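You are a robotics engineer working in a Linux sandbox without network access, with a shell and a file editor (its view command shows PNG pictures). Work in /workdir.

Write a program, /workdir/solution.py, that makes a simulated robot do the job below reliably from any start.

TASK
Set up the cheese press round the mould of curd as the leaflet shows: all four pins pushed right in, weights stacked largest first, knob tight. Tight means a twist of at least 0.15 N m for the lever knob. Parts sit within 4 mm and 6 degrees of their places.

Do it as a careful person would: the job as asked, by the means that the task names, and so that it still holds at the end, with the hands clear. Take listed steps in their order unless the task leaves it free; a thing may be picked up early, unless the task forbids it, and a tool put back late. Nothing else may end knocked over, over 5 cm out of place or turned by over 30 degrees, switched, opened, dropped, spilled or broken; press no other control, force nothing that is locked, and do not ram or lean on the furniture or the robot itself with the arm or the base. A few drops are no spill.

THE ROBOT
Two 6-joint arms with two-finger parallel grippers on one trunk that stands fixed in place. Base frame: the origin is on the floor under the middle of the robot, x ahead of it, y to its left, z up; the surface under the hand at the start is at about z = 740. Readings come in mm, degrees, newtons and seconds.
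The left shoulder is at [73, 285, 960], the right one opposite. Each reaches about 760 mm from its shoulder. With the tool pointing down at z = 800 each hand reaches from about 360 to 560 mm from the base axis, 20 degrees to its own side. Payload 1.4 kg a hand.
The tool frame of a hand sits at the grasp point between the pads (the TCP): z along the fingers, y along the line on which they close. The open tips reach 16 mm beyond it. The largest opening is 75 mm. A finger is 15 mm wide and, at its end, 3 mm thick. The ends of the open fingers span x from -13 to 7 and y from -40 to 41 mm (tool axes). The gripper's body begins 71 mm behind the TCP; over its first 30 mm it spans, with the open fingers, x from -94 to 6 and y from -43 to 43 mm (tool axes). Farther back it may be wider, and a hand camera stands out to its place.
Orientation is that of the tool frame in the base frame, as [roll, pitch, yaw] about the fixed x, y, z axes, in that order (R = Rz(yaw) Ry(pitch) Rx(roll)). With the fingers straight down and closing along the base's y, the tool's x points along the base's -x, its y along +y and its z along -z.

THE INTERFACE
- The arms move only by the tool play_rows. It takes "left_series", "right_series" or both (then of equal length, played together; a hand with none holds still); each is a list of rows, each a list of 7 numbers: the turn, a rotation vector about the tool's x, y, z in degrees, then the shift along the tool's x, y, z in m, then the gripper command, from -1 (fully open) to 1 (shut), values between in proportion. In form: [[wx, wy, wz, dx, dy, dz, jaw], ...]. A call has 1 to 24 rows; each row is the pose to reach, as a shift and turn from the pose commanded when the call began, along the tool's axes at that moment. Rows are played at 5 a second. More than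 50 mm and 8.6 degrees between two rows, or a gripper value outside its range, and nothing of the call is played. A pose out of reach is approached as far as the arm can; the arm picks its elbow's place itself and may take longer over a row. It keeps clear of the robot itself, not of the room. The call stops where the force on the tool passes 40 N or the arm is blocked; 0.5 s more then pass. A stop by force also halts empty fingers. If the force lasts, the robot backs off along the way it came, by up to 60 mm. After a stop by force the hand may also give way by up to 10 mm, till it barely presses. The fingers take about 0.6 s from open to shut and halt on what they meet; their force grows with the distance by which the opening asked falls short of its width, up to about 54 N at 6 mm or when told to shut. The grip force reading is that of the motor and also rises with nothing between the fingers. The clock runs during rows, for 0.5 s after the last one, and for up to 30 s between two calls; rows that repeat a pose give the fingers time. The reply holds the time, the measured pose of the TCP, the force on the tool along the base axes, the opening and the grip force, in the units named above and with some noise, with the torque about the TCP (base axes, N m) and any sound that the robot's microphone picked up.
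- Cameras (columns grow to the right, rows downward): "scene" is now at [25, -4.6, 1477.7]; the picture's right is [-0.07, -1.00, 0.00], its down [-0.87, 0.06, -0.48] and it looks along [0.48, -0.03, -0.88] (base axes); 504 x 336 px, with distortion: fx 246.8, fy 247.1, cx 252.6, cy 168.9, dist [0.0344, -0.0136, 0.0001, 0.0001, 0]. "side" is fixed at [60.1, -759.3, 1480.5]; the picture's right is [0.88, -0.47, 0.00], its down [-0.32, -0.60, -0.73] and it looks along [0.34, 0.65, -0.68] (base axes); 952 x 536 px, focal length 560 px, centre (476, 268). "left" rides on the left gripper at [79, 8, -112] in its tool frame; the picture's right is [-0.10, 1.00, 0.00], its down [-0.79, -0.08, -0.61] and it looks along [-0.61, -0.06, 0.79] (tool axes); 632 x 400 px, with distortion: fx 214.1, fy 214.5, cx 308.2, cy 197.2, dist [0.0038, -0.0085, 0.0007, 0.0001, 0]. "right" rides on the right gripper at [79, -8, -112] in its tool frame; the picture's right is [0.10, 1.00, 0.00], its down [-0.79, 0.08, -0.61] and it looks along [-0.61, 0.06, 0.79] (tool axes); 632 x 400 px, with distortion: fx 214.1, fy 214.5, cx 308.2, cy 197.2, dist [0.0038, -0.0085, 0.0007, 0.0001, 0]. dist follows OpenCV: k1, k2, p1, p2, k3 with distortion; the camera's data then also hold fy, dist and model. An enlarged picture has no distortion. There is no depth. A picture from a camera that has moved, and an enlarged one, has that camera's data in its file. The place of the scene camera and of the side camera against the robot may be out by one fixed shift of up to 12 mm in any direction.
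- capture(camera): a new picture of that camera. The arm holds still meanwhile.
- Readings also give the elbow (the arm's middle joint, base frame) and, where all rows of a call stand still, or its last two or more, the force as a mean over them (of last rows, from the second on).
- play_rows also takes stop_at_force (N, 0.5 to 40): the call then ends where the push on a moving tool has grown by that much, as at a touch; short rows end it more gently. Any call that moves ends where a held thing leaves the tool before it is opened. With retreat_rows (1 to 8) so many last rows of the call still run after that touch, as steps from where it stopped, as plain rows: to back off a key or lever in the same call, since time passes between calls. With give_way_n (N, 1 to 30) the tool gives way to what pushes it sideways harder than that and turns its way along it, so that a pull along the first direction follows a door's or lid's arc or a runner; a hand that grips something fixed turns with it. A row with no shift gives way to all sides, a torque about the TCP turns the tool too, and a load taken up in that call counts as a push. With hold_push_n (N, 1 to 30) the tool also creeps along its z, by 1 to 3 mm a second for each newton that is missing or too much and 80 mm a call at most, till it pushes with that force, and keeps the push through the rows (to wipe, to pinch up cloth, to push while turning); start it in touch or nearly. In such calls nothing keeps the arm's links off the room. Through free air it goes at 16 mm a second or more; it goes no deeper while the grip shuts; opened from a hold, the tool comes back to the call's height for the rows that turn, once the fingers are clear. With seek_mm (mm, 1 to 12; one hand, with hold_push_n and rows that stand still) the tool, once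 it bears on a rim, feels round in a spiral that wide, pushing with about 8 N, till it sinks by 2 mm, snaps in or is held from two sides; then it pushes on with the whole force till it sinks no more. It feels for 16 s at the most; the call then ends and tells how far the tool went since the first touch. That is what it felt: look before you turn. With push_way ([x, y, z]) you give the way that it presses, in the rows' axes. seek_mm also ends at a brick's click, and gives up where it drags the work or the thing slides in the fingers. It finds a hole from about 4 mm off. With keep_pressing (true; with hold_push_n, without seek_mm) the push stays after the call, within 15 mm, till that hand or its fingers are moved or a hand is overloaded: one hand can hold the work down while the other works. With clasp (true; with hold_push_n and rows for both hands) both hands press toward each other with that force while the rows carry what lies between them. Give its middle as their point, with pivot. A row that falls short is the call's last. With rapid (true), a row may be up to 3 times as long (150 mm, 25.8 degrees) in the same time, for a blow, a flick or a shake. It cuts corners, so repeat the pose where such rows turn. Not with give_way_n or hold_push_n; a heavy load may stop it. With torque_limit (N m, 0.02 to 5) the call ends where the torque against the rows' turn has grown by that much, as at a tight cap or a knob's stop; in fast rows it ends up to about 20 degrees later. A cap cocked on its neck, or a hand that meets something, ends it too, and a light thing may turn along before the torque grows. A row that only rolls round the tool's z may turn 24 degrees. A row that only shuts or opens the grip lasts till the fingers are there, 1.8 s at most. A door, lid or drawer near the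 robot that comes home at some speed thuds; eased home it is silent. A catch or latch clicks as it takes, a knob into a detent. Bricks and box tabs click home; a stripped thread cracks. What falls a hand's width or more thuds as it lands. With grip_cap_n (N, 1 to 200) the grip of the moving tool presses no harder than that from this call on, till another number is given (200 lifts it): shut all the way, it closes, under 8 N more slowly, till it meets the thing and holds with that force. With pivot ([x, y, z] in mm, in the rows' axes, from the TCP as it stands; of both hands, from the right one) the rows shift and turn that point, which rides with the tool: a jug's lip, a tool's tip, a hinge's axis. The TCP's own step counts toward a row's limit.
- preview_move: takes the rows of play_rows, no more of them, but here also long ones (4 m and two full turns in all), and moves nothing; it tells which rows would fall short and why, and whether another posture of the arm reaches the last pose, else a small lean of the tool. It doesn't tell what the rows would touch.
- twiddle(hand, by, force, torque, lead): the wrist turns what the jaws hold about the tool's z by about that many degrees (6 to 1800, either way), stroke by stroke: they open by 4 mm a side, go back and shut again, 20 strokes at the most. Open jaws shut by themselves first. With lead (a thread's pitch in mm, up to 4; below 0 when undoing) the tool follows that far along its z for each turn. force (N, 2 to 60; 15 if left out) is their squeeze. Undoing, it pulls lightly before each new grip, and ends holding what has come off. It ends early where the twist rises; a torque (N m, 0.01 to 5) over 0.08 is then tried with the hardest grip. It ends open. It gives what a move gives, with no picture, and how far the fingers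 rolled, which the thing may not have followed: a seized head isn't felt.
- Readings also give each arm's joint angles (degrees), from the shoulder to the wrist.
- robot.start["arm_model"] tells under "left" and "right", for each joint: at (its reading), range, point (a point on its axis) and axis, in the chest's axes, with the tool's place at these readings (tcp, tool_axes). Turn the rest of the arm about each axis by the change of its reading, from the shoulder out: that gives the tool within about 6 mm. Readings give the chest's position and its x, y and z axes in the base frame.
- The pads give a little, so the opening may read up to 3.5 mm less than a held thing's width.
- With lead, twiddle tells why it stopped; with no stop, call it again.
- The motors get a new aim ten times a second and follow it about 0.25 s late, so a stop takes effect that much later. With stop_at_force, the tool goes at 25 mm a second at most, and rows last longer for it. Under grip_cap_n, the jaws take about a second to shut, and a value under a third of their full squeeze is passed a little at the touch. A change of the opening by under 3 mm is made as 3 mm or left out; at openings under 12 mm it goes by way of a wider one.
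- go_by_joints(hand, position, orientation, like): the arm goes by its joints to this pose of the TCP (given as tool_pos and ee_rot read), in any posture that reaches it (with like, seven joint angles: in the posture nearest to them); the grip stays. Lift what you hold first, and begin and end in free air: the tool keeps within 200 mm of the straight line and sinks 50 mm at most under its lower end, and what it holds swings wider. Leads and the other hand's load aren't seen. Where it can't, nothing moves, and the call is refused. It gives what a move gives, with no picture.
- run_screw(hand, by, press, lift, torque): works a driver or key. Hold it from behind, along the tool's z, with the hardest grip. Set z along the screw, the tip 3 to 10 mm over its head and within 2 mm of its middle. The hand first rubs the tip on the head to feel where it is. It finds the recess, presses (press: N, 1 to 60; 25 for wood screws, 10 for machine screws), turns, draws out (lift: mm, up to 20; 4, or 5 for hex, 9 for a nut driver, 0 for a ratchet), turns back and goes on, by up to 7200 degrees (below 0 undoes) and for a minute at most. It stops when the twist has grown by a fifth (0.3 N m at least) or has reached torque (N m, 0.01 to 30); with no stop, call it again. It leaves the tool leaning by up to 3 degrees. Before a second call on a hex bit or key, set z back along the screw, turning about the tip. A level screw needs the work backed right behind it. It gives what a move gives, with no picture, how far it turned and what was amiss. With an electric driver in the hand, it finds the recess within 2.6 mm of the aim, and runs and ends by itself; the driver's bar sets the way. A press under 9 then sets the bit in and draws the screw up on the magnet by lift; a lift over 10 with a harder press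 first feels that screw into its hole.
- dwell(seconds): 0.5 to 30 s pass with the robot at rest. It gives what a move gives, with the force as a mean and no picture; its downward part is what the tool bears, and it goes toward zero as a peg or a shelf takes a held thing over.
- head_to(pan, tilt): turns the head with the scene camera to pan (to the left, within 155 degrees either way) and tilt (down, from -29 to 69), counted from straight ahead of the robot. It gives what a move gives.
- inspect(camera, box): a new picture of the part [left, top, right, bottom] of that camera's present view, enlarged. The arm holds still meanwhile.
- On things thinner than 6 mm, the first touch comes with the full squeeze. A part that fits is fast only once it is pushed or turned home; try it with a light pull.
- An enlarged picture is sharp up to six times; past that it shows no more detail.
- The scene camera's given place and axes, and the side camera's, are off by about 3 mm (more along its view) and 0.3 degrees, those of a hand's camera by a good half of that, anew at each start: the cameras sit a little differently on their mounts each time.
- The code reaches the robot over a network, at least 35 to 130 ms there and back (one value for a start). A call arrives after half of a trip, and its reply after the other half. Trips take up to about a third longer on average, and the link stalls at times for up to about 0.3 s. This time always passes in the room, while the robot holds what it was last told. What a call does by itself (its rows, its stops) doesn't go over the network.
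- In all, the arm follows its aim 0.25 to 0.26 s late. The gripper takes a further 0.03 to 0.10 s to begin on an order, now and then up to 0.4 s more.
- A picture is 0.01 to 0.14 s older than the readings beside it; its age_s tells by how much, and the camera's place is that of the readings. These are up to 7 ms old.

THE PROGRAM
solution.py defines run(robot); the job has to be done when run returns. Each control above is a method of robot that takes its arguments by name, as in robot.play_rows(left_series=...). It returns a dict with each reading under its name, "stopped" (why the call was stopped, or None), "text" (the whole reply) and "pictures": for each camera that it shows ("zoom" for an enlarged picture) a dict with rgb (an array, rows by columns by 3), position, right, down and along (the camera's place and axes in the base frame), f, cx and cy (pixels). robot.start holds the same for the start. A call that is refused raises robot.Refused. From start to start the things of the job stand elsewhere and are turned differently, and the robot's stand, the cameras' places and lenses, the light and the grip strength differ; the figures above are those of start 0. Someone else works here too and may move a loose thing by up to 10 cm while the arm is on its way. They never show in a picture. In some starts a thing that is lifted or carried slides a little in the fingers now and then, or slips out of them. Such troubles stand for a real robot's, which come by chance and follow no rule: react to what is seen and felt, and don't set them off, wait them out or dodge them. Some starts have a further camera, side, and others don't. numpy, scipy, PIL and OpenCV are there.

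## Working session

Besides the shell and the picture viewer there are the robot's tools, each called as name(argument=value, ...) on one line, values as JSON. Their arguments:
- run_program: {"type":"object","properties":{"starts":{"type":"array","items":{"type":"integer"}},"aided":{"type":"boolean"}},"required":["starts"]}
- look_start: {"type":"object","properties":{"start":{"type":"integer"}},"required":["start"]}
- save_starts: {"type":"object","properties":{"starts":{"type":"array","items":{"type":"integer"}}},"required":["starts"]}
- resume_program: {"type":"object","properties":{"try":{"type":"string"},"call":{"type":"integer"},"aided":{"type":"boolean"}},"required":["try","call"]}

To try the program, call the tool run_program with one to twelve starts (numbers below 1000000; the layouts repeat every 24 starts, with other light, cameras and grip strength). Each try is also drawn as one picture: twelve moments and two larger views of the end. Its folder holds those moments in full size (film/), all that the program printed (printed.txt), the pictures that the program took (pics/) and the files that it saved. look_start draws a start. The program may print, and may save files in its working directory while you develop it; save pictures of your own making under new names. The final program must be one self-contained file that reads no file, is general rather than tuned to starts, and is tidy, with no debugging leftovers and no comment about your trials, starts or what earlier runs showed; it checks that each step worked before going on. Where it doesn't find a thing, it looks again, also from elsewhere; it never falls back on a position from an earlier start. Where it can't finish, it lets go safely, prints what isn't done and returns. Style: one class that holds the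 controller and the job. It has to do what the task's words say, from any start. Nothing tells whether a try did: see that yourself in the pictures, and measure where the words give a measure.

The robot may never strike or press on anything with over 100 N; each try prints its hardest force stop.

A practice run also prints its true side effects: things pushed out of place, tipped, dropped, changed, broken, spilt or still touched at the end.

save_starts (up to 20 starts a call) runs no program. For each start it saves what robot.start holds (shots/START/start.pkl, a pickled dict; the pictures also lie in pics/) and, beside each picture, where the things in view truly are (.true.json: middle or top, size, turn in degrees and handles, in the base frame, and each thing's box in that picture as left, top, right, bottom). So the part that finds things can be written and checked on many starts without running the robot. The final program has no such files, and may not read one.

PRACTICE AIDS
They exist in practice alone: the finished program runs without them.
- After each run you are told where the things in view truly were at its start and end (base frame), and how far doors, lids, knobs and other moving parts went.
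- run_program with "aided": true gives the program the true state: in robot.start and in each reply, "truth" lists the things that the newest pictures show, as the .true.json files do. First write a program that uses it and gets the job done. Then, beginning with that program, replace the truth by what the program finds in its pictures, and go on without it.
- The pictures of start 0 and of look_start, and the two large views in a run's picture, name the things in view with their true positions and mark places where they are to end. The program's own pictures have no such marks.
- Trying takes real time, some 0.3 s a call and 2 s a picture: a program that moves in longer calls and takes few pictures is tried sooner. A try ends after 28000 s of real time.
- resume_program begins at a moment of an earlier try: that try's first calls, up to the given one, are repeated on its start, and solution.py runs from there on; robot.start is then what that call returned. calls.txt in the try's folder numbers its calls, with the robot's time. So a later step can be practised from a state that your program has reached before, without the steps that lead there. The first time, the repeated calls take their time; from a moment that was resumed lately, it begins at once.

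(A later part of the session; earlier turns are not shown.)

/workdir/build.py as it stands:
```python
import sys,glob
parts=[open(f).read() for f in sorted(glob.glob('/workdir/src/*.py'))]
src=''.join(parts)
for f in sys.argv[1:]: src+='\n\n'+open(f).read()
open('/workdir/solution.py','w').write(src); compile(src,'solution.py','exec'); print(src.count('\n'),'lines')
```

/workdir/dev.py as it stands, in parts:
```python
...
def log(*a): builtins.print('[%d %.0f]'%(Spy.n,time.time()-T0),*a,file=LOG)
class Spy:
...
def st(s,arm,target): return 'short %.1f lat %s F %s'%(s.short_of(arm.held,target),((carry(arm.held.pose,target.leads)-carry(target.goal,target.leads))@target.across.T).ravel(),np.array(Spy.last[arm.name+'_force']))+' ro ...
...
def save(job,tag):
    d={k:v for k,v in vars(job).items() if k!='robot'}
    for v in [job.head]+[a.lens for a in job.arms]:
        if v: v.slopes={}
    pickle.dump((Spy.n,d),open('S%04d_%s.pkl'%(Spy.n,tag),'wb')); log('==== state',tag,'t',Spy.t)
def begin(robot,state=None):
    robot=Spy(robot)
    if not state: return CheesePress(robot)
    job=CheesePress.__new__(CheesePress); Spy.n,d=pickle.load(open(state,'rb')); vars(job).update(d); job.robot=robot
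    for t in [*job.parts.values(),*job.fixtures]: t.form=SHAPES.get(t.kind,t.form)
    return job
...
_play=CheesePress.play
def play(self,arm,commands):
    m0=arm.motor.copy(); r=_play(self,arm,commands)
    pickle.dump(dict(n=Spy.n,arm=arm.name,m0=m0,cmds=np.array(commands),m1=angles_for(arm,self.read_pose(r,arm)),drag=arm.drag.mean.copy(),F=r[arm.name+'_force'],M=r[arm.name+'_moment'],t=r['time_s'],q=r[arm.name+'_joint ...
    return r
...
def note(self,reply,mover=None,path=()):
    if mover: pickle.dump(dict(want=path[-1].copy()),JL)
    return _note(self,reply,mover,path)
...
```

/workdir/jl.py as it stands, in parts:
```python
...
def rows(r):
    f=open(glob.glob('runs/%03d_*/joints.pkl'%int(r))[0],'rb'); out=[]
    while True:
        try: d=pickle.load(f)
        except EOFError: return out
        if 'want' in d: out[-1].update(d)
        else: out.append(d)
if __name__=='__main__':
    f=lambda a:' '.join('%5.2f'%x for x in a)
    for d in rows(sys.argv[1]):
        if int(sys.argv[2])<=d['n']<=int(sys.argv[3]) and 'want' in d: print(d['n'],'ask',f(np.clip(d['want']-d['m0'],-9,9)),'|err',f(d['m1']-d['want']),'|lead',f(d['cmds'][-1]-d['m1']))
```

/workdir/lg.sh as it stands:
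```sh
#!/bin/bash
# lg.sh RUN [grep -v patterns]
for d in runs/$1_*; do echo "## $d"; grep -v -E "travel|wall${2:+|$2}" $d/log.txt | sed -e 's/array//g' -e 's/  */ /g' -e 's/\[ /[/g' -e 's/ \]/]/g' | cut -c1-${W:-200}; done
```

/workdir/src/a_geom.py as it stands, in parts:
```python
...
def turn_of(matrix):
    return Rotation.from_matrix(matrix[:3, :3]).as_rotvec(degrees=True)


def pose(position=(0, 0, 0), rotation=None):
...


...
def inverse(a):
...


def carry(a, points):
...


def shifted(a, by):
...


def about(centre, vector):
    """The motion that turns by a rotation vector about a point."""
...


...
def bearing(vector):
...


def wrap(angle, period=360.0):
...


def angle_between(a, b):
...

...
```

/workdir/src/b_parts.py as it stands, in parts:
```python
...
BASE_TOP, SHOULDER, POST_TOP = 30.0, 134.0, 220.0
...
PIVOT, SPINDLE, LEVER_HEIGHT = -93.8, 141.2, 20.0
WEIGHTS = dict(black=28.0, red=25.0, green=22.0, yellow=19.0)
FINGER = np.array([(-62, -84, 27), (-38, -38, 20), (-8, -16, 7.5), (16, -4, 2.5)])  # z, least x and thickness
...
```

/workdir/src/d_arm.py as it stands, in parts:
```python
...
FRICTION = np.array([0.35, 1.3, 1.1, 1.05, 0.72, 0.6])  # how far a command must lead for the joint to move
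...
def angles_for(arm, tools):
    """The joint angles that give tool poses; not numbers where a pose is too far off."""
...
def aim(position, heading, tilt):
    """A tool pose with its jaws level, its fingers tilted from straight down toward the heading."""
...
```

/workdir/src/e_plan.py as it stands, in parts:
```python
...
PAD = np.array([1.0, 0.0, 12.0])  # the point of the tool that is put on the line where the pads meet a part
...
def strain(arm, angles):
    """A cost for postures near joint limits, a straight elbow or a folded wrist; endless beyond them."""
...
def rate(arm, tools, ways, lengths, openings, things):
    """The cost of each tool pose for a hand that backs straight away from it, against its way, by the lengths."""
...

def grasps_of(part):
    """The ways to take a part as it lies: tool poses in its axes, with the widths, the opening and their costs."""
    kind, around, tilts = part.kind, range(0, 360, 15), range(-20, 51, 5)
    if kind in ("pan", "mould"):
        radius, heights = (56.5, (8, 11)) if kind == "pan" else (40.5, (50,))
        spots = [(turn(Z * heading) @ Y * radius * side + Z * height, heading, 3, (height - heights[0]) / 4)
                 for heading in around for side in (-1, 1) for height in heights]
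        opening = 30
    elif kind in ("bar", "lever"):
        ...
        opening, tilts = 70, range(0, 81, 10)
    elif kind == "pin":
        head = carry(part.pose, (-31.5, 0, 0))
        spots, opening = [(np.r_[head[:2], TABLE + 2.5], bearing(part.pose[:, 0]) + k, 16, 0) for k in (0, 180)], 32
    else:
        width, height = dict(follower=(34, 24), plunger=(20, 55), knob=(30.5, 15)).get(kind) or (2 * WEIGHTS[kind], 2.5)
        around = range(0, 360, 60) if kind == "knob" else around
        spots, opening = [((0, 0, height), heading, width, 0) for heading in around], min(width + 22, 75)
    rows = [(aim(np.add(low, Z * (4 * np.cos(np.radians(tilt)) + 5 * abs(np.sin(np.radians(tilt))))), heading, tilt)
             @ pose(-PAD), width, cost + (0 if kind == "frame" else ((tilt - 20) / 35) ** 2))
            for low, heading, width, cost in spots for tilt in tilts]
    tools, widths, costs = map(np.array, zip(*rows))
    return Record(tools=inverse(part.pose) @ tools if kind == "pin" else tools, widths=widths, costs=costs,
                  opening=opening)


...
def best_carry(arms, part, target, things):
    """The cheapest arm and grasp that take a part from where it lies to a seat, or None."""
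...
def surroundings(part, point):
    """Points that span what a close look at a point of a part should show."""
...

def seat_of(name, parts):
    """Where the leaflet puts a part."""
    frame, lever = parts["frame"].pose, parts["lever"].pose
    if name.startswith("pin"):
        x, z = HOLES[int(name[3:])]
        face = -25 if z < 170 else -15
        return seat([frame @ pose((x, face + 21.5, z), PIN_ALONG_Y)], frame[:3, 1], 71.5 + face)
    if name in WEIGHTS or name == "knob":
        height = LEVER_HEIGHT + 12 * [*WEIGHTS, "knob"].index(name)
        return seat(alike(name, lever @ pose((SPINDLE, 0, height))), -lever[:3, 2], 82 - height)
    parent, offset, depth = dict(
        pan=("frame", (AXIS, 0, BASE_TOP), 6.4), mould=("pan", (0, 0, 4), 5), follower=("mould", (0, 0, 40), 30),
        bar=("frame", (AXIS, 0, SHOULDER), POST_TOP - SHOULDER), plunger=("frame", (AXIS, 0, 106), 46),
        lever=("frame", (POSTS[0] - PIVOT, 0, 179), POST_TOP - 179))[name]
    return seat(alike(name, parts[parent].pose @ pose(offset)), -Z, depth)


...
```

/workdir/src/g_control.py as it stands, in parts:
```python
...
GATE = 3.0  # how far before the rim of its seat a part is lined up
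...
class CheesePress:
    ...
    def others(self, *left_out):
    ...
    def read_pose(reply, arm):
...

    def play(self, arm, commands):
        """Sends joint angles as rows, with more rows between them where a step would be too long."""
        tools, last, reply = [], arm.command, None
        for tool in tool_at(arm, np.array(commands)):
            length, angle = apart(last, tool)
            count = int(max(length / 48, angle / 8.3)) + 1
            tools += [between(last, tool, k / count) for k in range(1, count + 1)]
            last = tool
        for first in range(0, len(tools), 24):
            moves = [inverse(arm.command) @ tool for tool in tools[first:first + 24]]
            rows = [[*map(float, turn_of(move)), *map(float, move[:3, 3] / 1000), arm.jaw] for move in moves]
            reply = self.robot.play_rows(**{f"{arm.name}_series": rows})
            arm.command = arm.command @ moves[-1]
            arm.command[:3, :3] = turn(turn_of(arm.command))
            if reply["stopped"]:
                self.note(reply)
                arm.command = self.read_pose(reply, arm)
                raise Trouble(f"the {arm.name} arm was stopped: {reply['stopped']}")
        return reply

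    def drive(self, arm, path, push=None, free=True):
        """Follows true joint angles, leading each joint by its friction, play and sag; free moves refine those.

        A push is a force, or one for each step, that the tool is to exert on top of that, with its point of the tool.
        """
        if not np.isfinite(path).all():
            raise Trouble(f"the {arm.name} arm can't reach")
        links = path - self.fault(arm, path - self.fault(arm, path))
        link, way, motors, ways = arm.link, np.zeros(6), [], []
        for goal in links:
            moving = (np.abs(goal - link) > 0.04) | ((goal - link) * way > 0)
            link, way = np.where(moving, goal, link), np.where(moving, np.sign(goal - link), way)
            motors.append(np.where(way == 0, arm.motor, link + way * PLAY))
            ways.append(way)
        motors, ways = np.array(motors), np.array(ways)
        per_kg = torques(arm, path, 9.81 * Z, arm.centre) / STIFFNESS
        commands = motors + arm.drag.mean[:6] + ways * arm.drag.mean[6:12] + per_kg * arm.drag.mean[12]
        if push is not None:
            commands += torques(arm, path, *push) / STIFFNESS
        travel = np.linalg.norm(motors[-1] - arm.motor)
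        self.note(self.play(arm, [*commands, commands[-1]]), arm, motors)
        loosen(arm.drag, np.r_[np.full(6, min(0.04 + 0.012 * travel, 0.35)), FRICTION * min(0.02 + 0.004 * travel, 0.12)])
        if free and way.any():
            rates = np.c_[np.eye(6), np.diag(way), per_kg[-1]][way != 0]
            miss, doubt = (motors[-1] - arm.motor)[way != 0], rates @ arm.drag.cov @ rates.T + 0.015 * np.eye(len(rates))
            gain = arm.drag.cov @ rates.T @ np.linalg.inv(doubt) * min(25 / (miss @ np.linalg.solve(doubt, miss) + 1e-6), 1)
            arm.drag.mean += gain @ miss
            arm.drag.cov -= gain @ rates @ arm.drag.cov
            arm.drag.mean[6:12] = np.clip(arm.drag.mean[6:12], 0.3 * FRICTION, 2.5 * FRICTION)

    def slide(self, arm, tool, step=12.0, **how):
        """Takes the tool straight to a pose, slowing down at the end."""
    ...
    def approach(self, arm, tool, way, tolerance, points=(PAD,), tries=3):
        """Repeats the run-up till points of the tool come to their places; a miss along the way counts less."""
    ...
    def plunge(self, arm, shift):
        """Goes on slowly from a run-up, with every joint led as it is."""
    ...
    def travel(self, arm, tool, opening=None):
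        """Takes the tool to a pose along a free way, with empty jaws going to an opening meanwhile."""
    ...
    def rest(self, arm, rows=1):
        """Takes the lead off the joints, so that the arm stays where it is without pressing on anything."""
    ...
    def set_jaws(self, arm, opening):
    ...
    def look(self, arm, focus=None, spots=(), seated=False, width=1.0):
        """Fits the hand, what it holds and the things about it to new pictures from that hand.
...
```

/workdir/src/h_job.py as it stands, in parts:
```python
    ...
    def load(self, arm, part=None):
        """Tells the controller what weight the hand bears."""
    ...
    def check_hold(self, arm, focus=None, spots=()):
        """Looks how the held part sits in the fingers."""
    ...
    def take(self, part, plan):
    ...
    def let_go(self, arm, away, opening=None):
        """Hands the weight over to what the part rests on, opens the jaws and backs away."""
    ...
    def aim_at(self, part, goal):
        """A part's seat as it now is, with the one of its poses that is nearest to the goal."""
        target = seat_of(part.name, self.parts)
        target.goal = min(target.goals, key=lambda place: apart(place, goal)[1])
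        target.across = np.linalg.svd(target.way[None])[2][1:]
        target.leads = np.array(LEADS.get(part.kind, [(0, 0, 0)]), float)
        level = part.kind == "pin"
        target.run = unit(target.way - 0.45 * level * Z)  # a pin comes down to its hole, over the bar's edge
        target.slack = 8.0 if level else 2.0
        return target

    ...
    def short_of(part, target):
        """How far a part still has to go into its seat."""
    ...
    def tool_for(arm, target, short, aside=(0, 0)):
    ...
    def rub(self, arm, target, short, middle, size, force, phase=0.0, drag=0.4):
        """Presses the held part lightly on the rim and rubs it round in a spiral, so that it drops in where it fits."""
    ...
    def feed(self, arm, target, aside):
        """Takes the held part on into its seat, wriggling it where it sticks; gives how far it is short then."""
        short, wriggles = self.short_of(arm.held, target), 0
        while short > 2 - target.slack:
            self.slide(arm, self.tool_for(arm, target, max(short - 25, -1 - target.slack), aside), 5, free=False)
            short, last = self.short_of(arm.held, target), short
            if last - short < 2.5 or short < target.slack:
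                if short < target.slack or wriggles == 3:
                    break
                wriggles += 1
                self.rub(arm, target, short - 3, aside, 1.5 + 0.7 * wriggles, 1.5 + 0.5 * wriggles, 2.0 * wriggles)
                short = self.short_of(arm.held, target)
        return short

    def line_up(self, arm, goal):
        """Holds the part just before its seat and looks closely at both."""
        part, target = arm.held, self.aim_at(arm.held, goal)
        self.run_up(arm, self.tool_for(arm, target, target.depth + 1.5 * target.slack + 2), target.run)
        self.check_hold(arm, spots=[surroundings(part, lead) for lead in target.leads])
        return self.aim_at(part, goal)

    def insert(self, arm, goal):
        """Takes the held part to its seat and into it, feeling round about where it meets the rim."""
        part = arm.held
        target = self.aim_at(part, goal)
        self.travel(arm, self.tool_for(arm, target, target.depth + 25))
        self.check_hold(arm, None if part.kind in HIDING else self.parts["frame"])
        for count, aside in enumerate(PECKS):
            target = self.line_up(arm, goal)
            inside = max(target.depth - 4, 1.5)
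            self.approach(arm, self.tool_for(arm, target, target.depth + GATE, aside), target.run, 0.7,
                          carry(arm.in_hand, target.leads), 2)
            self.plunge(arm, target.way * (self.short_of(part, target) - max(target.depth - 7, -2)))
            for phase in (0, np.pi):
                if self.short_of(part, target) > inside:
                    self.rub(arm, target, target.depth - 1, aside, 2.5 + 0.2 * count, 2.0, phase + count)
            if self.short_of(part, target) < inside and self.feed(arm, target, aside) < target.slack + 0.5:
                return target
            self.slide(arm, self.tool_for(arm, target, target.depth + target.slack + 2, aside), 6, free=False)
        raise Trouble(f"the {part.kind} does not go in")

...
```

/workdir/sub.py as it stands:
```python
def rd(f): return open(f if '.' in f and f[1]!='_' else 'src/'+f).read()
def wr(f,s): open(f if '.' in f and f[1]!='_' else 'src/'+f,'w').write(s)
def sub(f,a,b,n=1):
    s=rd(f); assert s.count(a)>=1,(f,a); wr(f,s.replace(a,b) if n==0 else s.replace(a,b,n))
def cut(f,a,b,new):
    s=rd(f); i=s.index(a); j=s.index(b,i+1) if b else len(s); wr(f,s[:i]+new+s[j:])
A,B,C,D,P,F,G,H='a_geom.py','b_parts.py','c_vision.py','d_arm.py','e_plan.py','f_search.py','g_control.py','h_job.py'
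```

```bash
cd /workdir; ./lg.sh 030 "gate"
```

```text
## runs/030_start0
[113 0] ==== state pin0 t 234.5
[117 11] look r hand [0. -0.6 8.2] [-0.1 -0.7 0.3] focus [1.2 -0.8 0.] [0. 0. -0.6] fram:419/0.30 pin0:59/0.64
[120 17] look r hand [-1.9 1.9 -0.8] [0.7 0. -0.2] focus [0.3 0.3 0.] [0. 0. -0.7] fram:0/0.00 pin0:55/0.65
[122 21] gripped pin0 right opening 14.5 width 16 cost 2.5 tilt 35 q [-47. 14. 143. 2. 26. -45.]
[124 25] look r hand [0.6 -1.1 0.3] [1.1 -0.4 0.] held [0.5 0.7 0.4] [0. 0.2 0.] fram:368/0.54 pin0:46/0.58
[127 37] look r hand [2.4 -2.4 -1.8] [-0.2 -0.2 -0.1] held [0.1 0.2 -0.1] [-0.1 -0.2 -0.2] focus [1.5 1.1 0.] [0. 0. -0.3] fram:634/0.74 pin0:45/0.56
[130 43] look r hand [0.5 -0.8 0.6] [0.2 0.1 0.] held [0.4 0.1 -0.1] [0.1 -0.1 0.2] fram:763/0.75 pin0:166/0.49
[133 52] plunged depth 46.5 short 38.7 lat [0.6 -1.] F [-6.7 -8.6 -3.] rot [0.4 -0.1 0.2]
[135 59] fed short -2.4 lat [0.4 -4.3] F [-9.8 -11. -2.8] rot [-0.5 1.1 0.5]
[141 69] look r hand [-0.1 0.2 0.1] [0. -0. 0.1] focus [-1.7 -0.2 0.1] [0. -2.1 -0.1] TRUE [(([-115.1, -4. , 157.]), 90)] est [-114.8 -5.2 158.1] fram:788/0.67 pin0:130/0.66
[141 69] ==== state pin1 t 290.4
[143 76] look r hand [-0.1 1. -0.9] [0.9 -0.7 -0.1] focus [-1. -1.7 0.] [0. 0. -0.9] fram:279/0.78 pin1:63/0.57
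[145 81] look r hand [-0.5 0.4 -1.] [0.3 -0. 0.] focus [-0.7 -0.6 0.] [0. 0. 1.] fram:213/0.74 pin1:71/0.60
[147 85] gripped pin1 right opening 14.7 width 16 cost 3.4 tilt 0 q [-23. 24. 120. 40. -0. -27.]
[149 90] look r hand [1.5 0.9 0.6] [0.4 -0.5 0.] held [0.2 0.3 0.5] [0. -0. 0.2] fram:276/0.75 pin1:67/0.64
[151 98] look r hand [4.1 2.8 1.5] [-0.1 -0.6 0.2] held [1. -0.6 0.9] [-0. 0.4 1.2] fram:0/0.00 pin1:70/0.59
[158 112] look r hand [1.4 0.8 0.5] [-0. -0.2 0.1] focus [0.6 1.8 0.] [0. 0. -0.] fram:0/0.00 pin1:59/0.42
[160 115] look r hand [0.1 1.9 0.7] [0.3 -0.3 -0.] focus [0.5 -2.7 0.] [-0. -0. 2.1] fram:0/0.00 pin1:54/0.39
[162 119] gripped pin1 right opening 14.5 width 16 cost 1.3 tilt 30 q [-30. 36. 100. 31. -25. 52.]
[164 123] look r hand [2.1 0.3 1.3] [-0.1 -0.3 0.1] held [-0.5 0. -0.4] [-0.4 -0.4 -0.5] fram:0/0.00 pin1:42/0.48
[166 131] look r hand [0.5 -1.7 -2.1] [-0.3 0. -0.1] held [-0.9 0.5 -0.4] [-0. -0.5 -0.1] focus [0.3 -1.8 0.] [0. 0. -0.1] fram:545/0.76 pin1:41/0.61
[169 138] look r hand [0.6 -0.2 0.2] [0. -0.1 -0.1] held [0.2 0. -0.2] [0.2 -0.2 0.4] fram:685/0.75 pin1:145/0.51
[171 143] plunged depth 46.5 short 38.8 lat [0.2 0.1] F [-5.8 -2.5 -1.7] rot [0.1 0. 0.3]
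[173 149] fed short -1.3 lat [1.7 -2.1] F [-9.4 -3.2 -0.8] rot [-0.2 1.5 0.7]
[179 156] look r hand [0.2 -0.4 0.9] [-0. -0.2 0.2] focus [-0.7 0.2 0.3] [0. -1.7 -1.2] TRUE [(([-115.1, -4. , 157.]), 90)] est [54.8 -4.2 158.3] fram:793/0.69 pin1:134/0.62
[179 156] ==== state plunger t 358.9
[182 163] look l hand [0.3 -1.2 0.3] [-0.1 -0.1 -0.1] focus [0.1 2.8 0.] [0. 0. 0.] fram:0/0.00 plun:77/0.81
[184 166] look l hand [-0.1 -0.3 0.3] [-0. -0. -0.] focus [1.1 0.8 0.] [0. 0. 0.] fram:0/0.00 plun:83/0.82
[186 169] gripped plunger left opening 18.6 width 20 cost 1.3 tilt 30 q [8. -0. 134. 40. 30. -85.]
[188 173] look l hand [0. 0. 0.] [0. 0. 0.] held [-1.2 -0.2 -1.4] [0.5 1.4 -0.3] fram:0/0.00 plun:69/0.86
[191 182] look l hand [0.4 -0.7 -0.3] [0.2 -0.1 -0.2] held [0.5 -0.5 -0.] [-0.2 0.9 0.1] focus [-3.9 0.5 0.] [0. 0. 0.3] fram:445/0.72 plun:77/0.64
[194 188] look l hand [-0.3 0.4 0.] [0.1 0.1 0.] held [0.2 -0.1 -0.1] [-0.2 0.5 0.1] fram:567/0.64 plun:158/0.63
[196 193] plunged depth 46 short 38.9 lat [-0. -1.2] F [-1.1 -1.4 3.2] rot [-0. -0.6 0.]
[198 199] fed short -0.2 lat [-2.3 -2.] F [-1.9 0.9 3.7] rot [-0.5 -0.6 -0.1]
[203 206] look l hand [0.7 1. -0.8] [0.3 0.2 -0.] focus [1.4 -0.2 0.3] [-0.7 -2.8 -0.] TRUE [(([-30. , -0.5, 143.]), 2)] est [-30.3 -0.4 143.2] fram:506/0.66 plun:126/0.57
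[203 206] ==== state lever t 403.6
[205 210] look l hand [-1.2 5.2 -4.6] [0.9 -0.1 0.1] focus [-3.5 -0.5 0.] [0. 0. 0.4] fram:137/0.87 leve:218/0.74
[207 214] look l hand [0.8 0.8 -0.6] [0. -0.2 0.1] focus [-0. 0.3 0.] [0. 0. 0.1] fram:116/0.82 leve:211/0.71
[209 217] gripped lever left opening 15.4 width 16 cost 3.7 tilt 40 q [-57. 29. 117. -1. -26. 31.]
[211 220] look l hand [1.4 1.6 -1.] [0.3 -0.4 0.2] held [-0.8 -1.2 -1.2] [-0.5 -0.4 0.5] fram:135/0.87 leve:167/0.57
[213 226] look l hand [0.1 0.1 -0.1] [0. 0. 0.] held [0.2 0.2 -0.1] [-0.2 -0. 0.1] fram:0/0.00 leve:167/0.54
[218 233] look l hand [0.7 -0.3 0.3] [0.1 -0.5 -0.3] held [-0.3 0.4 0.9] [0.5 0.2 -0.5] fram:569/0.72 leve:1005/0.62
[221 243] plunged depth 41.0 short 41.2 lat [0.7 0.1 0.7 0.] F [8.3 -4.2 3.9] rot [-0.4 -0.7 0.]
[221 243] stuck 41.2
[222 254] rubbed short 33.8 lat [0.6 0.4 0.7 -0.7] F [-9.2 3.8 -5.7] rot [1.4 0.5 0.4]
[225 263] fed short 1.9 lat [-1.4 -0.4 -1.4 -0.3] F [1. 1.2 3.7] rot [-0.9 -0. -0.1]
[229 272] look l hand [0.1 0.2 1.6] [0.1 -0.1 0.1] focus [-0.3 -0.1 0.9] [-0.4 -0.4 0.1] TRUE [(([-22. , 0.4, 221.]), 1)] est [-21.4 0.4 220.9] fram:236/0.77 leve:155/0.68
[229 272] ==== state pin2 t 450.2
[233 287] look r hand [-1.4 0.6 -1.6] [0.7 0.2 -0.] focus [-0.4 0. 0.] [0. 0. 0.2] fram:299/0.76 pin2:64/0.67
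[235 291] look r hand [-0.1 -0.2 -0.4] [0.1 -0. -0.] focus [-0.5 -0.1 0.] [0. 0. -0.3] fram:251/0.78 pin2:72/0.63
[237 296] gripped pin2 right opening 14.5 width 16 cost 3.6 tilt 0 q [-15. 22. 124. 38. 0. -19.]
[239 301] look r hand [0.7 0.1 0.6] [0.4 -0.3 -0.] held [-0.2 0.3 0.3] [0. 0. -0.1] fram:304/0.78 pin2:67/0.71
[241 309] look r hand [-0.5 -0.9 0.1] [-0. -0.2 -0.1] held [0.3 0.1 0.4] [0. 0.6 1.] fram:304/0.78 pin2:65/0.53
[250 332] look l hand [2.9 2.3 -3.3] [0.6 -0.3 -0.1] focus [-1.2 1.7 0.] [-0. -0. -0.6] fram:209/0.79 pin2:57/0.50
[252 336] look l hand [0.5 0.8 -0.9] [0.2 -0.2 0.1] focus [-0.2 0.1 0.] [-0. 0. 0.5] fram:199/0.69 pin2:55/0.30
[259 350] PRINT the pin was not where it had been; trying again
[262 358] look l hand [1.9 2.3 -3.3] [0.7 -0.3 -0.1] focus [-1.2 -0.5 0.] [0. -0. -0.7] fram:220/0.80 pin2:57/0.41
[264 361] look l hand [0.9 0.3 0.3] [0.1 -0.2 0.2] focus [-0. -0.3 0.] [0. 0. 0.1] fram:195/0.70 pin2:55/0.49
[266 365] gripped pin2 left opening 14.5 width 16 cost 1.4 tilt 30 q [-60. 56. 59. 31. -1. -4.]
[268 369] look l hand [1.6 0.9 0.] [0.1 -0.2 0.] held [-0.8 -0.9 -0.3] [0.1 0.1 0.2] fram:207/0.76 pin2:43/0.59
[270 375] look l hand [-1.1 -1.5 -3.1] [0. 0.3 -0.3] held [-0.2 0.2 0.] [-0.2 -0. -0.3] focus [0.8 -0.5 0.] [0. 0. -0.1] fram:553/0.74 pin2:45/0.51
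[273 381] look l hand [-0.2 -0.7 -0.5] [0. 0.1 -0.1] held [-0.4 0. 0.2] [-0. 0. -0.1] fram:675/0.68 pin2:150/0.53
[276 392] plunged depth 56.5 short 50.4 lat [0.5 -0.1] F [-5.7 3.4 -2.6] rot [-0.1 -0.2 0.1]
[278 402] fed short 1.8 lat [0.6 0.] F [-6.2 3.8 -3.7] rot [0.1 0.5 -0.1]
[284 417] look l hand [-1. -1.9 0.1] [0.1 0.2 -0.2] focus [-0.9 0.3 -0.4] [0. -1.7 0.2] TRUE [(([-115.1, -5. , 157.]), 91)] est [-115.3 5.6 188.1] fram:651/0.69 pin2:124/0.65
[284 417] ==== state pin3 t 562.8
[287 426] look r hand [-1.3 0.6 -1.3] [0.4 0.3 -0.] focus [-0.8 -0.6 0.] [0. 0. 0.5] fram:324/0.75 pin3:64/0.53
[289 430] look r hand [-0.3 -0.4 -0.2] [0.1 -0. -0.1] focus [-0.2 0.1 0.] [0. 0. 0.1] fram:262/0.79 pin3:71/0.61
[293 437] gripped pin3 right opening 14.5 width 16 cost 3.7 tilt 0 q [-6. 21. 126. 38. 0. -10.]
[295 441] look r hand [0.7 0.2 0.8] [0.2 -0.2 -0.] held [-3.7 0.4 5.3] [-0.1 -2.2 0.8] fram:327/0.77 pin3:59/0.68
[297 448] look r hand [1.2 -0. 1.6] [0.1 -0.3 -0.2] held [0.5 0.6 0.2] [-0. 0.5 -0.] fram:345/0.73 pin3:63/0.58
[304 463] look r hand [-0.3 -0.4 -1.2] [0. 0. -0.1] focus [-3.2 2. 0.] [-0. -0. 1.6] fram:345/0.63 pin3:61/0.33
[306 467] look r hand [0.6 0.4 -0.2] [0. -0.1 0.] focus [0.6 0.9 0.] [0. 0. -2.1] fram:310/0.61 pin3:59/0.49
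[308 470] gripped pin3 right opening 14.3 width 16 cost 1.4 tilt 25 q [17. 30. 109. 27. -18. 43.]
[310 474] look r hand [0.7 -0. 1.9] [0.2 -0.3 -0.1] held [0.1 0.5 0.5] [-0.2 0.6 -0.4] fram:360/0.72 pin3:46/0.66
[312 481] look r hand [-0.5 -0.5 -1.7] [-0.3 0.1 -0.] held [-0.2 -0.3 0.] [-0.1 0. -0.2] focus [1.3 -0.4 0.] [0. 0. -0.5] fram:514/0.74 pin3:45/0.63
[315 488] look r hand [1.3 -0.2 0.2] [-0.1 -0. -0.1] held [-1.2 0.1 0.4] [0. 0.2 0.] fram:605/0.70 pin3:154/0.64
[318 496] plunged depth 56.5 short 48.9 lat [-0.6 -0.2] F [-6.1 -4. -3.3] rot [0.1 -0.3 -0.2]
[320 502] fed short 1.6 lat [0.1 -0.3] F [-7.8 -4.2 -3.7] rot [0. 0.6 0.3]
[326 514] look r hand [-1.5 0.1 2.] [0.1 -0.1 -0.4] focus [-0.7 0.2 -0.6] [-0. 0.3 -0.1] TRUE [(([-115.1, -5. , 157.]), 91)] est [54.8 5.8 206.2] fram:583/0.59 pin3:139/0.50
[326 514] ==== state black t 642.8
[328 519] look r hand [0.3 0.5 -0.6] [0.4 -0.1 -0.1] focus [0.3 0.1 0.] [0. 0. 0.] fram:84/0.90 blac:120/0.83
[330 523] look r hand [0.6 0.6 0.2] [0.3 -0.2 -0.] focus [0.3 0. 0.] [0. 0. 0.] fram:85/0.65 blac:123/0.87
[332 526] gripped black right opening 55.2 width 56.0 cost 1.5 tilt 30 q [6. 28. 115. 21. -23. 44.]
[334 530] look r hand [1.1 0.5 1.9] [0.1 -0.4 -0.] held [0.2 0.4 0.9] [-0.1 -0.2 0.] fram:80/0.93 blac:123/0.84
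[336 536] look r hand [-0.6 -0.6 1.7] [-0. -0.1 -0.] held [-1.5 -0.3 0.5] [0.1 -0.1 -0.1] focus [-0.4 0. 0.] [0. 0. 0.3] fram:329/0.67 blac:123/0.82
[339 542] look r hand [-0.1 0.1 2.] [-0. -0.3 -0.1] held [0.2 0.1 -0.5] [-0.1 0. 0.1] fram:475/0.66 blac:431/0.87
[341 547] plunged depth 62.0 short 55.9 lat [0.4 0.1] F [8.8 2.2 2.6] rot [-0. 0. -0.]
[344 557] fed short 1.2 lat [-0.9 0.7] F [0.3 -1.2 2.6] rot [-0. -0.1 -0.1]
[349 565] look r hand [-0.5 0.1 0.5] [-0.3 -0. 0.1] focus [-0.6 -1.1 -0.9] [0.7 -0.3 -0.] TRUE [(([120. , -0.1, 204.]), 1)] est [119.4 1.4 204.1] fram:555/0.69 blac:394/0.68
[349 565] ==== state red t 682.0
[351 570] look r hand [0.9 -1. 2.7] [0.1 -0.3 -0.3] focus [0.6 -1. 0.] [0. 0. 0.] fram:49/0.81 red:110/0.97
[353 573] look r hand [-0. -0.5 0.8] [0. -0. -0.1] focus [0.1 -0.8 0.] [0. 0. 0.] fram:38/0.69 red:109/0.97
[355 577] gripped red right opening 47.8 width 50.0 cost 1.6 tilt 35 q [-11. 48. 82. 19. 7. -12.]
[357 581] look r hand [1.6 -0.5 4.2] [0.1 -0.5 -0.1] held [2. 0.8 0.8] [-0.1 -0.3 0.1] fram:43/0.84 red:107/0.90
[359 587] look r hand [-0.8 -0.2 0.1] [-0.4 0. 0.2] held [-0.4 -0.1 0.2] [0.1 0.1 -0.1] focus [-0.5 -3.2 0.] [0. 0. -0.5] fram:351/0.70 red:106/0.69
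[362 594] look r hand [-0. -0.4 1.9] [-0. -0.2 0.] held [1. -0.6 -1.3] [0. 0.4 -0.] fram:403/0.67 red:371/0.67
[364 600] plunged depth 50.0 short 43.2 lat [1.2 0.1] F [6.9 3.3 2.] rot [0.1 0.1 -0.2]
[366 608] fed short 0.2 lat [-0. -1.4] F [-0.9 -1.4 2.5] rot [0.4 -0.6 -0.1]
[371 617] look r hand [-1.4 -1.2 0.3] [-0.4 0.1 0.1] focus [-0.1 -1.2 -0.2] [0.4 0.1 0.] TRUE [(([121. , 0.9, 216.]), 1)] est [120.8 1.2 216.8] fram:503/0.66 red:367/0.86
[371 617] ==== state green t 719.6
[373 621] look r hand [1.2 -2.8 2.] [0.1 -0.3 -0.3] focus [-0.8 -1.6 0.] [0. 0. 0.] fram:159/0.80 gree:103/0.90
[375 624] look r hand [0.3 -1.2 0.6] [0. -0.1 -0.] focus [0.3 -1. 0.] [0. 0. 0.] fram:141/0.73 gree:102/0.89
[377 628] gripped green right opening 41.9 width 44.0 cost 1.6 tilt 35 q [-3. 48. 80. 21. 11. -17.]
[379 632] look r hand [1.7 0.9 2.9] [0.3 -0.4 -0.] held [0.8 0.6 1.] [0.2 -0. -0.1] fram:165/0.80 gree:97/0.76
[381 639] look r hand [-0.1 -0.6 0.] [-0.3 -0.1 0.1] held [-0.6 -0.1 0.4] [-0.1 -0.1 0.] focus [0.3 -1.3 0.] [0. 0. -0.1] fram:348/0.72 gree:92/0.69
[384 646] look r hand [-0.5 -0.4 1.9] [-0. -0.2 0.] held [1. 0. -1.8] [-0. 0.1 0.] fram:425/0.68 gree:330/0.66
[387 654] plunged depth 38.0 short 30.6 lat [0.6 0.5] F [7.6 2.6 1.4] rot [0.1 0.3 0.]
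[389 665] fed short 0.2 lat [0.1 -0.7] F [-2.3 -1.1 0.7] rot [0.2 -0.7 0.2]
[394 677] look r hand [-1.2 -0.3 0.3] [-0.3 0.1 0.1] focus [-0.4 -0.7 -0.7] [0.5 -0.2 0.] TRUE [(([122. , -0.1, 228.]), 1)] est [121.6 0.7 228.3] fram:495/0.67 gree:333/0.82
[394 677] ==== state yellow t 758.1
[396 682] look r hand [0.3 0.2 -0.5] [0.4 -0. -0.2] focus [-0.1 -0.9 0.] [0. 0. -0.] fram:280/0.67 yell:84/0.96
[398 687] look r hand [0.8 0. 0.1] [0. -0.2 0.] focus [-0.1 -0.6 0.] [0. 0. 0.] fram:250/0.70 yell:91/0.97
[400 691] gripped yellow right opening 36.6 width 38.0 cost 1.7 tilt 30 q [-20. 29. 114. 21. 23. -48.]
[402 696] look r hand [0.9 0.8 1.8] [0.2 -0.3 0.] held [0.2 0.2 0.6] [0. -0.2 -0.] fram:310/0.71 yell:86/0.90
[404 704] look r hand [-0.4 -0.4 0.4] [-0.3 -0.1 0.1] held [-0.1 0.1 0.2] [0. -0.2 -0.] focus [-1.3 -3.1 0.] [0. 0. 0.] fram:345/0.70 yell:87/0.69
[407 711] look r hand [-1.5 -0.6 2.7] [-0.1 -0.2 -0.2] held [0.6 0.1 -0.8] [-0. 0.3 0.] fram:474/0.65 yell:298/0.71
[409 718] plunged depth 26.0 short 19.1 lat [1.5 -0.3] F [8.9 3.2 2.1] rot [0.2 0.1 0.]
[410 723] fed short -1.4 lat [0.9 -1.] F [6.9 3.8 2.8] rot [0.1 -0.4 -0.]
[415 735] look r hand [-0.8 -1.4 0.6] [-0.3 0.1 -0.] focus [-0.6 -0.9 0.1] [0.5 -0. 0.] TRUE [(([122. , -0.1, 239.]), 1)] est [122. 0.1 241.1] fram:483/0.66 yell:296/0.85
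[415 735] ==== state knob t 794.0
```

```bash
cd /workdir && export OMP_NUM_THREADS=1; cat > d6.py <<'EOF'
def knob_tool(knob,heading,tilt):
    return aim(carry(knob.pose,(0,0,15))+Z*(4*np.cos(np.radians(tilt))+5*np.sin(np.radians(tilt))),heading,tilt)@pose(-PAD)
def kt(): return [(t['centre'],t['yaw'],t['tilt']) for t in Spy.truth if 'knob' in t['name']]
def run(robot):
    job=begin(robot,'/workdir/runs/030_start0/S0415_knob.pkl')
    try:
        part,target=job.parts['knob'],seat_of('knob',job.parts)
        for k in range(3):
            try: plan=best_carry(job.arms,part,target,job.others(part)); arm=plan.arm; job.take(part,plan); break
            except Trouble as t: log(t)
        goal=plan.goal; target=job.aim_at(part,goal)
        job.travel(arm,job.tool_for(arm,target,target.depth+25)); job.check_hold(arm,job.parts['frame'])
        target=job.line_up(arm,goal); log(kt()); save(job,'gate')
        job.approach(arm,job.tool_for(arm,target,target.depth+GATE),target.run,0.7,carry(arm.in_hand,target.leads),2)
        job.plunge(arm,target.way*(job.short_of(part,target)-7))
        job.slide(arm,job.tool_for(arm,target,-3),4,free=False); log(st(job,arm,target))
        job.check_hold(arm,spots=[surroundings(part,(0,0,10))]); log(st(job,arm,target),kt())
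        tool=job.tool(arm); tilt=tilt_of=angle_between(tool[:3,2],-Z); h0=bearing(tool[:3,2])
        hs=np.arange(-120,121,10); log('tilt',tilt,'h0',h0,strain(arm,angles_for(arm,np.array([knob_tool(part,h0+h,tilt) for h in hs]))))
        def swing(by,step=5,**how):
            c=carry(part.pose,(0,0,20)); t0=job.tool(arm)
            tools=np.array([about(c,Z*a)@t0 for a in np.linspace(0,by,int(abs(by)/step)+2)[1:]])
            job.drive(arm,angles_for(arm,tools),free=False,**how)
            t1=job.tool(arm); L=Spy.last
            log('swing',by,'got',turn_of(t1@inverse(t0)),'centre moved',carry(t1@inverse(t0),c)-c,'F',np.array(L[arm.name+'_force']),'M',L[arm.name+'_moment'],'op',arm.opening)
            return turn_of(t1@inverse(t0))[2]
        push=(-2*Z,PAD)
        swing(50,push=push)
        for stroke in range(8):
            for k in range(4):
                got=swing(-30,push=push if stroke==0 else None)
                if got>-22: break
            job.check_hold(arm,spots=[surroundings(part,(0,0,10))]); log('short %.1f'%job.short_of(part,job.aim_at(part,part.pose)),kt())
            job.load(arm); job.rest(arm,2); arm.held=None; job.set_jaws(arm,52)
            if got>-22: break
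            yaw=bearing(part.pose[:,0]); h=h0+50+wrap(yaw-h0-50,60)
            swing(h-bearing(job.tool(arm)[:3,2]),8)
            part.mounted=False; job.look(arm,part,[surroundings(part,(0,0,10))],seated=True); log(kt())
            h=h+wrap(bearing(part.pose[:,0])-h,60)
            job.slide(arm,knob_tool(part,h,tilt)); log('miss',carry(job.tool(arm)@inverse(knob_tool(part,h,tilt)),part.pose[:3,3])-part.pose[:3,3])
            job.set_jaws(arm,0); arm.held,arm.in_hand=part,inverse(job.tool(arm))@part.pose
    except Exception: log(traceback.format_exc())
EOF
python build.py dev.py d6.py
```

```text
1829 lines
```

resume_program(try="030_start0", call=415, aided=true)

```text
start 0: the program ran to its end; ended at 841 s after 27 calls; force stops 0; side effects: none; picture: runs/031_start0/film.png
truly, at the start (base frame, mm): press frame middle [471.0, -17.0, 850.0], turned -89.0 degrees; whey pan middle [515.0, 291.0, 750.0], turned -121.0 degrees; cheese mould middle [308.0, 165.0, 775.0], turned 63.0 degrees; follower disc middle [348.0, 341.0, 761.0], turned 83.0 degrees; guide bar middle [337.0, -82.0, 749.0], turned -93.0 degrees; plunger rod middle [274.0, 372.0, 777.0], turned -44.0 degrees; press lever middle [236.0, -82.0, 781.0], turned -100.0 degrees; steel pin middle [281.0, -327.0, 749.0], turned -88.0 degrees; steel pin middle [283.0, -369.0, 749.0], turned -88.0 degrees; steel pin middle [285.0, -410.0, 749.0], turned -88.0 degrees; steel pin middle [286.0, -452.0, 749.0], turned -88.0 degrees; black weight middle [399.0, -308.0, 746.0], turned -76.0 degrees; red weight middle [552.0, -390.0, 746.0], turned -73.0 degrees; green weight middle [561.0, -304.0, 746.0], turned -122.0 degrees; yellow weight middle [394.0, -385.0, 746.0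], turned -98.0 degrees; lever knob middle [381.0, -446.0, 754.0], turned -92.0 degrees
truly, at the end (base frame, mm): press frame middle [471.0, -17.0, 850.0], turned -89.0 degrees; whey pan middle [470.0, 13.0, 780.0], turned -151.0 degrees; cheese mould middle [470.0, 14.0, 809.0], turned 48.0 degrees; follower disc middle [471.0, 14.0, 835.0], turned 144.0 degrees; guide bar middle [470.0, 13.0, 884.0], turned -89.0 degrees; plunger rod middle [471.0, 14.0, 883.0], turned -163.0 degrees; press lever middle [471.0, 4.0, 961.0], turned -89.0 degrees; steel pin middle [477.0, -72.0, 946.0], turned -89.0 degrees; steel pin middle [473.0, 98.0, 930.0], turned -89.0 degrees; steel pin middle [467.0, -71.0, 897.0], turned -89.0 degrees; steel pin middle [464.0, 98.0, 897.0], turned -89.0 degrees; black weight middle [474.0, -136.0, 944.0], turned 0.0 degrees; red weight middle [474.0, -137.0, 955.0], turned -57.0 degrees; green weight middle [473.0, -138.0, 967.0], turned -120.0 degrees; yellow weight middle [473.0, -138.0, 979.0], turned -112.0 degrees; lever knob middle [473.0, -138.0, 1007.0], turned 159.0 degrees
```

```bash
cd /workdir; ./lg.sh 031 "gate"
```

```text
## runs/031_start0
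[417 1278] look r hand [-0.4 -0.7 -1.1] [0.6 -0.3 -0.2] focus [-0.2 -1. 0.] [0. 0. -0.3] fram:281/0.68 knob:89/0.81
[419 1286] look r hand [0.5 -0.4 -0.3] [0.1 -0.1 -0.] focus [-0.8 -0.7 0.] [0. 0. -0.2] fram:289/0.71 knob:95/0.81
[421 1297] gripped knob right opening 29.4 width 30.5 cost 1.2 tilt 30 q [-30. 28. 109. 29. 25. -56.]
[423 1306] look r hand [0.3 0. 1.4] [0.3 -0.3 -0.1] held [-1.5 0.5 0.2] [-0.2 0.9 0.1] fram:312/0.71 knob:89/0.75
[425 1324] look r hand [-0.7 -0.2 0.7] [-0.3 -0. 0.1] held [-0.1 0.1 0.7] [0.1 0.2 0.1] focus [-2.1 -3.9 0.] [0. 0. -0.1] fram:313/0.70 knob:88/0.69
[428 1337] look r hand [-1.8 -1. 2.4] [-0.3 -0.2 -0.2] held [0.3 -0.1 -0.4] [0.1 -0.7 0.1] fram:472/0.66 knob:306/0.61
[428 1337] [([468.0, -140.0, 1023.0], -105.0, 1)]
[430 1357] plunged depth 14.0 short 7.1 lat [1.1 -0.6] F [7.9 2.9 4.4] rot [0.3 -0. -0.1]
[431 1370] short 5.1 lat [-0.1 0.3] F [5.4 2.3 5.4] rot [0.3 -0.8 0.3]
[433 1375] look r hand [-0.6 0.1 1.8] [-0.1 -0. 0.2] held [0.5 0.3 0.] [0.2 0.1 -0.2] fram:497/0.59 knob:301/0.61
[433 1375] short 6.6 lat [0. 1.4] F [5.4 2.3 5.4] rot [-0.1 -0.8 0.6] [([471.0, -138.0, 1007.0], -104.0, 2)]
[433 1375] tilt 31.310606676496803 h0 16.40128355859244 [inf inf inf inf inf inf inf 1. 0.5 0.4 0.3 0.3 0.3 0.3 0.3 0.3 0.4 0.5 1. inf inf inf inf inf inf]
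[434 1403] swing 50 got [1.7 -0.6 47.9] centre moved [3.9 5.9 -2.5] F [-8.5 1.6 -3.] M [-0.03, -0.05, -0.45] op 31.7
[435 1421] swing -30 got [-0.1 0.2 -29.6] centre moved [-0.1 -1.8 -1.3] F [8.1 1.7 5.6] M [-0.05, 0.13, 0.1] op 31.7
[436 1439] swing -30 got [0.1 -0.5 -29.7] centre moved [1.1 -1.9 1.9] F [-5.2 -4.1 -0.8] M [0.12, 0.09, 0.08] op 31.7
[437 1459] swing -30 got [0.2 -0.1 -29.8] centre moved [1.1 -2.4 -0.2] F [-6.5 -6.3 -4.] M [0.14, 0.13, 0.1] op 31.7
[438 1475] swing -30 got [0.5 -0.4 -20.1] centre moved [-0.8 -1.6 -0.6] F [-5.1 -4.7 -2.] M [0.06, 0.17, 0.11] op 31.7
[440 1480] look r hand [-2.1 -1.7 2.3] [-0. 0.4 0.4] held [2.8 0. -0.1] [-1.3 4.3 -1.7] fram:160/0.59 knob:325/0.34
[440 1480] short 4.7 [([470.0, -138.0, 1007.0], 149.0, 2)]
```

```bash
cd /workdir && export OMP_NUM_THREADS=1; cat > e.py <<'EOF'
from sub import *
sub(G,"    def play(self, arm, commands):","    def play(self, arm, commands, **limits):")
sub(G,'''play_rows(**{f"{arm.name}_series": rows})''','''play_rows(**{f"{arm.name}_series": rows}, **limits)''')
sub(G,'''                self.note(reply)
                arm.command = self.read_pose(reply, arm)
''','''                self.note(reply)
                arm.command = self.read_pose(reply, arm)
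                if limits and "torque" in reply["stopped"]:
                    break
''')
sub(G,"def drive(self, arm, path, push=None, free=True):","def drive(self, arm, path, push=None, free=True, **limits):")
sub(G,"        self.note(self.play(arm, [*commands, commands[-1]]), arm, motors)\n","        reply = self.note(self.play(arm, [*commands, commands[-1]], **limits), arm, motors)\n")
sub(G,"0.3 * FRICTION, 2.5 * FRICTION)\n","0.3 * FRICTION, 2.5 * FRICTION)\n        return reply\n")
sub('dev.py',"def play(self,arm,commands):\n    m0=arm.motor.copy(); r=_play(self,arm,commands)","def play(self,arm,commands,**k):\n    m0=arm.motor.copy(); r=_play(self,arm,commands,**k)")
sub(P,'''        height = LEVER_HEIGHT + 12 * [*WEIGHTS, "knob"].index(name)
''','''        height = THREAD_START if name == "knob" else LEVER_HEIGHT + 12 * list(WEIGHTS).index(name)
''')
sub(B,"WEIGHTS = dict(","THREAD_START, THREAD_END = 75.0, 68.0  # the knob's underside above the lever's\nWEIGHTS = dict(")
sub(P,"0, 179), POST_TOP - 179))","0, 179.5), POST_TOP - 179.5))")
sub(P,"def seat_of(name",'''def best_stroke(arms, knob, things):
    """The arm and the tool poses, in the knob's place, of the longest stroke that turns it clockwise."""
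    best = Record(gain=0)
    for arm, tilt in itertools.product(arms, range(20, 51, 5)):
        tools = np.array([hold_at(Z * 15, heading, tilt) for heading in range(180, -180, -8)])
        costs = rate(arm, pose(knob.pose[:3, 3]) @ tools, -Z, (0, -7, 20), 54, things)
        for first, count in itertools.product(range(len(tools)), range(6, 20)):
            gain = count - 0.7 * costs[first:first + count].max() if first + count <= len(tools) else 0
            if gain > best.gain:
                best = Record(gain=gain, arm=arm, tools=tools[first:first + count])
    return best if best.gain else None


def seat_of(name''')
sub(P,'''    rows = [(aim(np.add(low, Z * (4 * np.cos(np.radians(tilt)) + 5 * abs(np.sin(np.radians(tilt))))), heading, tilt)
             @ pose(-PAD), width, cost''','''    rows = [(hold_at(low, heading, tilt), width, cost''')
sub(P,"def grasps_of(part):",'''def hold_at(low, heading, tilt):
    """The tool pose that puts the pads over a point, with the fingertips just down to its height."""
    lift = 4 * np.cos(np.radians(tilt)) + 5 * abs(np.sin(np.radians(tilt)))
    return aim(np.add(low, lift * Z), heading, tilt) @ pose(-PAD)


def grasps_of(part):''')
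cut(H,"        while short > 2 - target.slack:","        return short\n",'''        while True:
            wanted = short - 25 if short > 27 else -1 - target.slack
            self.slide(arm, self.tool_for(arm, target, wanted, aside), 5, free=False)
            short, last = self.short_of(arm.held, target), short
            if wanted < 0 and short < target.slack or last - short < 2.5 and wriggles == 3:
                return short
            if last - short < 2.5:
                wriggles += 1
                self.rub(arm, target, short - 3, aside, 1.5 + 0.7 * wriggles, 1.5 + 0.5 * wriggles, 2.0 * wriggles)
                short = self.short_of(arm.held, target)
XXX''')
sub(H,"XXX        return short\n","")
sub(H,"target.slack = 8.0 if level else 2.0","target.slack = 7.0 if level else 3.0")
sub(H,"target.depth + 1.5 * target.slack + 2)","target.depth + 2 * target.slack)")
sub(H,"self.feed(arm, target, aside) < target.slack + 0.5:","self.feed(arm, target, aside) < target.slack:")
EOF
python e.py; cat > d6.py <<'EOF'
def kt(): return [(t['centre'],t['yaw'],t['tilt']) for t in Spy.truth if 'knob' in t['name']]
def run(robot):
    job=begin(robot,'/workdir/runs/030_start0/S0415_knob.pkl')
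    try:
        part,target=job.parts['knob'],seat_of('knob',job.parts)
        for k in range(3):
            try: plan=best_carry(job.arms,part,target,job.others(part)); arm=plan.arm; job.take(part,plan); break
            except Trouble as t: log(t)
        job.insert(arm,plan.goal)
        def go(tools,tag,**k):
            t0=job.tool(arm); r=job.drive(arm,angles_for(arm,tools),**k); t1=job.tool(arm)
            log(tag,'got %.0f lag %.1f'%(turn_of(t1@inverse(t0))[2],turn_of(t1@inverse(tools[-1]))[2]),'off',carry(t1,PAD)-carry(tools[-1],PAD),'M',r[arm.name+'_moment'],'op',arm.opening,'grip',r[arm.name+'_gripper_force'],r['stopped'])
            return r
        c=part.pose[:3,3].copy(); t0=job.tool(arm)
        go(np.array([about(c,-Z*a)@t0 for a in range(5,41,5)]),'first',free=False,push=(-2*Z,PAD))
        job.load(arm); job.rest(arm,2); arm.held=None; job.set_jaws(arm,54)
        s=best_stroke([arm],part,job.others(part)); log(len(s.tools),bearing(s.tools[0][:3,2]),angle_between(s.tools[0][:3,2],-Z))
        def look():
            job.look(arm,part,[surroundings(part,(0,0,10))],seated=True); log(kt())
        look()
        job.slide(arm,shifted(job.tool(arm),25*Z)); job.travel(arm,pose(part.pose[:3,3]+25*Z)@s.tools[0]); look()
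        job.slide(arm,pose(part.pose[:3,3])@s.tools[0])
        for stroke in range(30):
            job.set_jaws(arm,0); op=arm.opening
            r=go(pose(part.pose[:3,3])@s.tools,'turn %d op %.1f'%(stroke,op),free=False,torque_limit=0.2)
            if r['stopped']: break
            job.set_jaws(arm,54)
            job.drive(arm,angles_for(arm,pose(part.pose[:3,3])@s.tools[::-1]))
            if stroke%3==0: look(); job.slide(arm,pose(part.pose[:3,3])@s.tools[0])
        look(); job.set_jaws(arm,54); look()
        job.slide(arm,pose(part.pose[:3,3])@s.tools[1]); job.set_jaws(arm,0); look(); t0=job.tool(arm); c=part.pose[:3,3].copy()
        for a in range(6,61,6):
            go(np.array([about(c,-Z*b)@t0 for b in (a-4,a-2,a)]),'step %d'%a,free=False); job.robot.capture(camera=arm.name); log(kt())
        job.let_go(arm,40*Z,54); look()
    except Exception: log(traceback.format_exc())
EOF
python fake.py runs/025_start0/S0113_pin0.pkl; python build.py dev.py d6.py
```

```text
025_start0 pin0:R35/2.5 pin1:R0/3.4 >(330,-540,-90) pin1:R25/1.3 plun:L30/1.3 leve:L40/3.8 pin2:R0/3.6 >(360,-210,-59) pin2:L30/1.4 pin3:R0/3.8 >(420,-240,-29) pin3:R25/1.4 blac:R30/1.5 red:R35/1.6 gree:R35/1.6 yell:R30/1.7 knob:R30/1.2 | 5s cpu, 477s sim
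1844 lines
```

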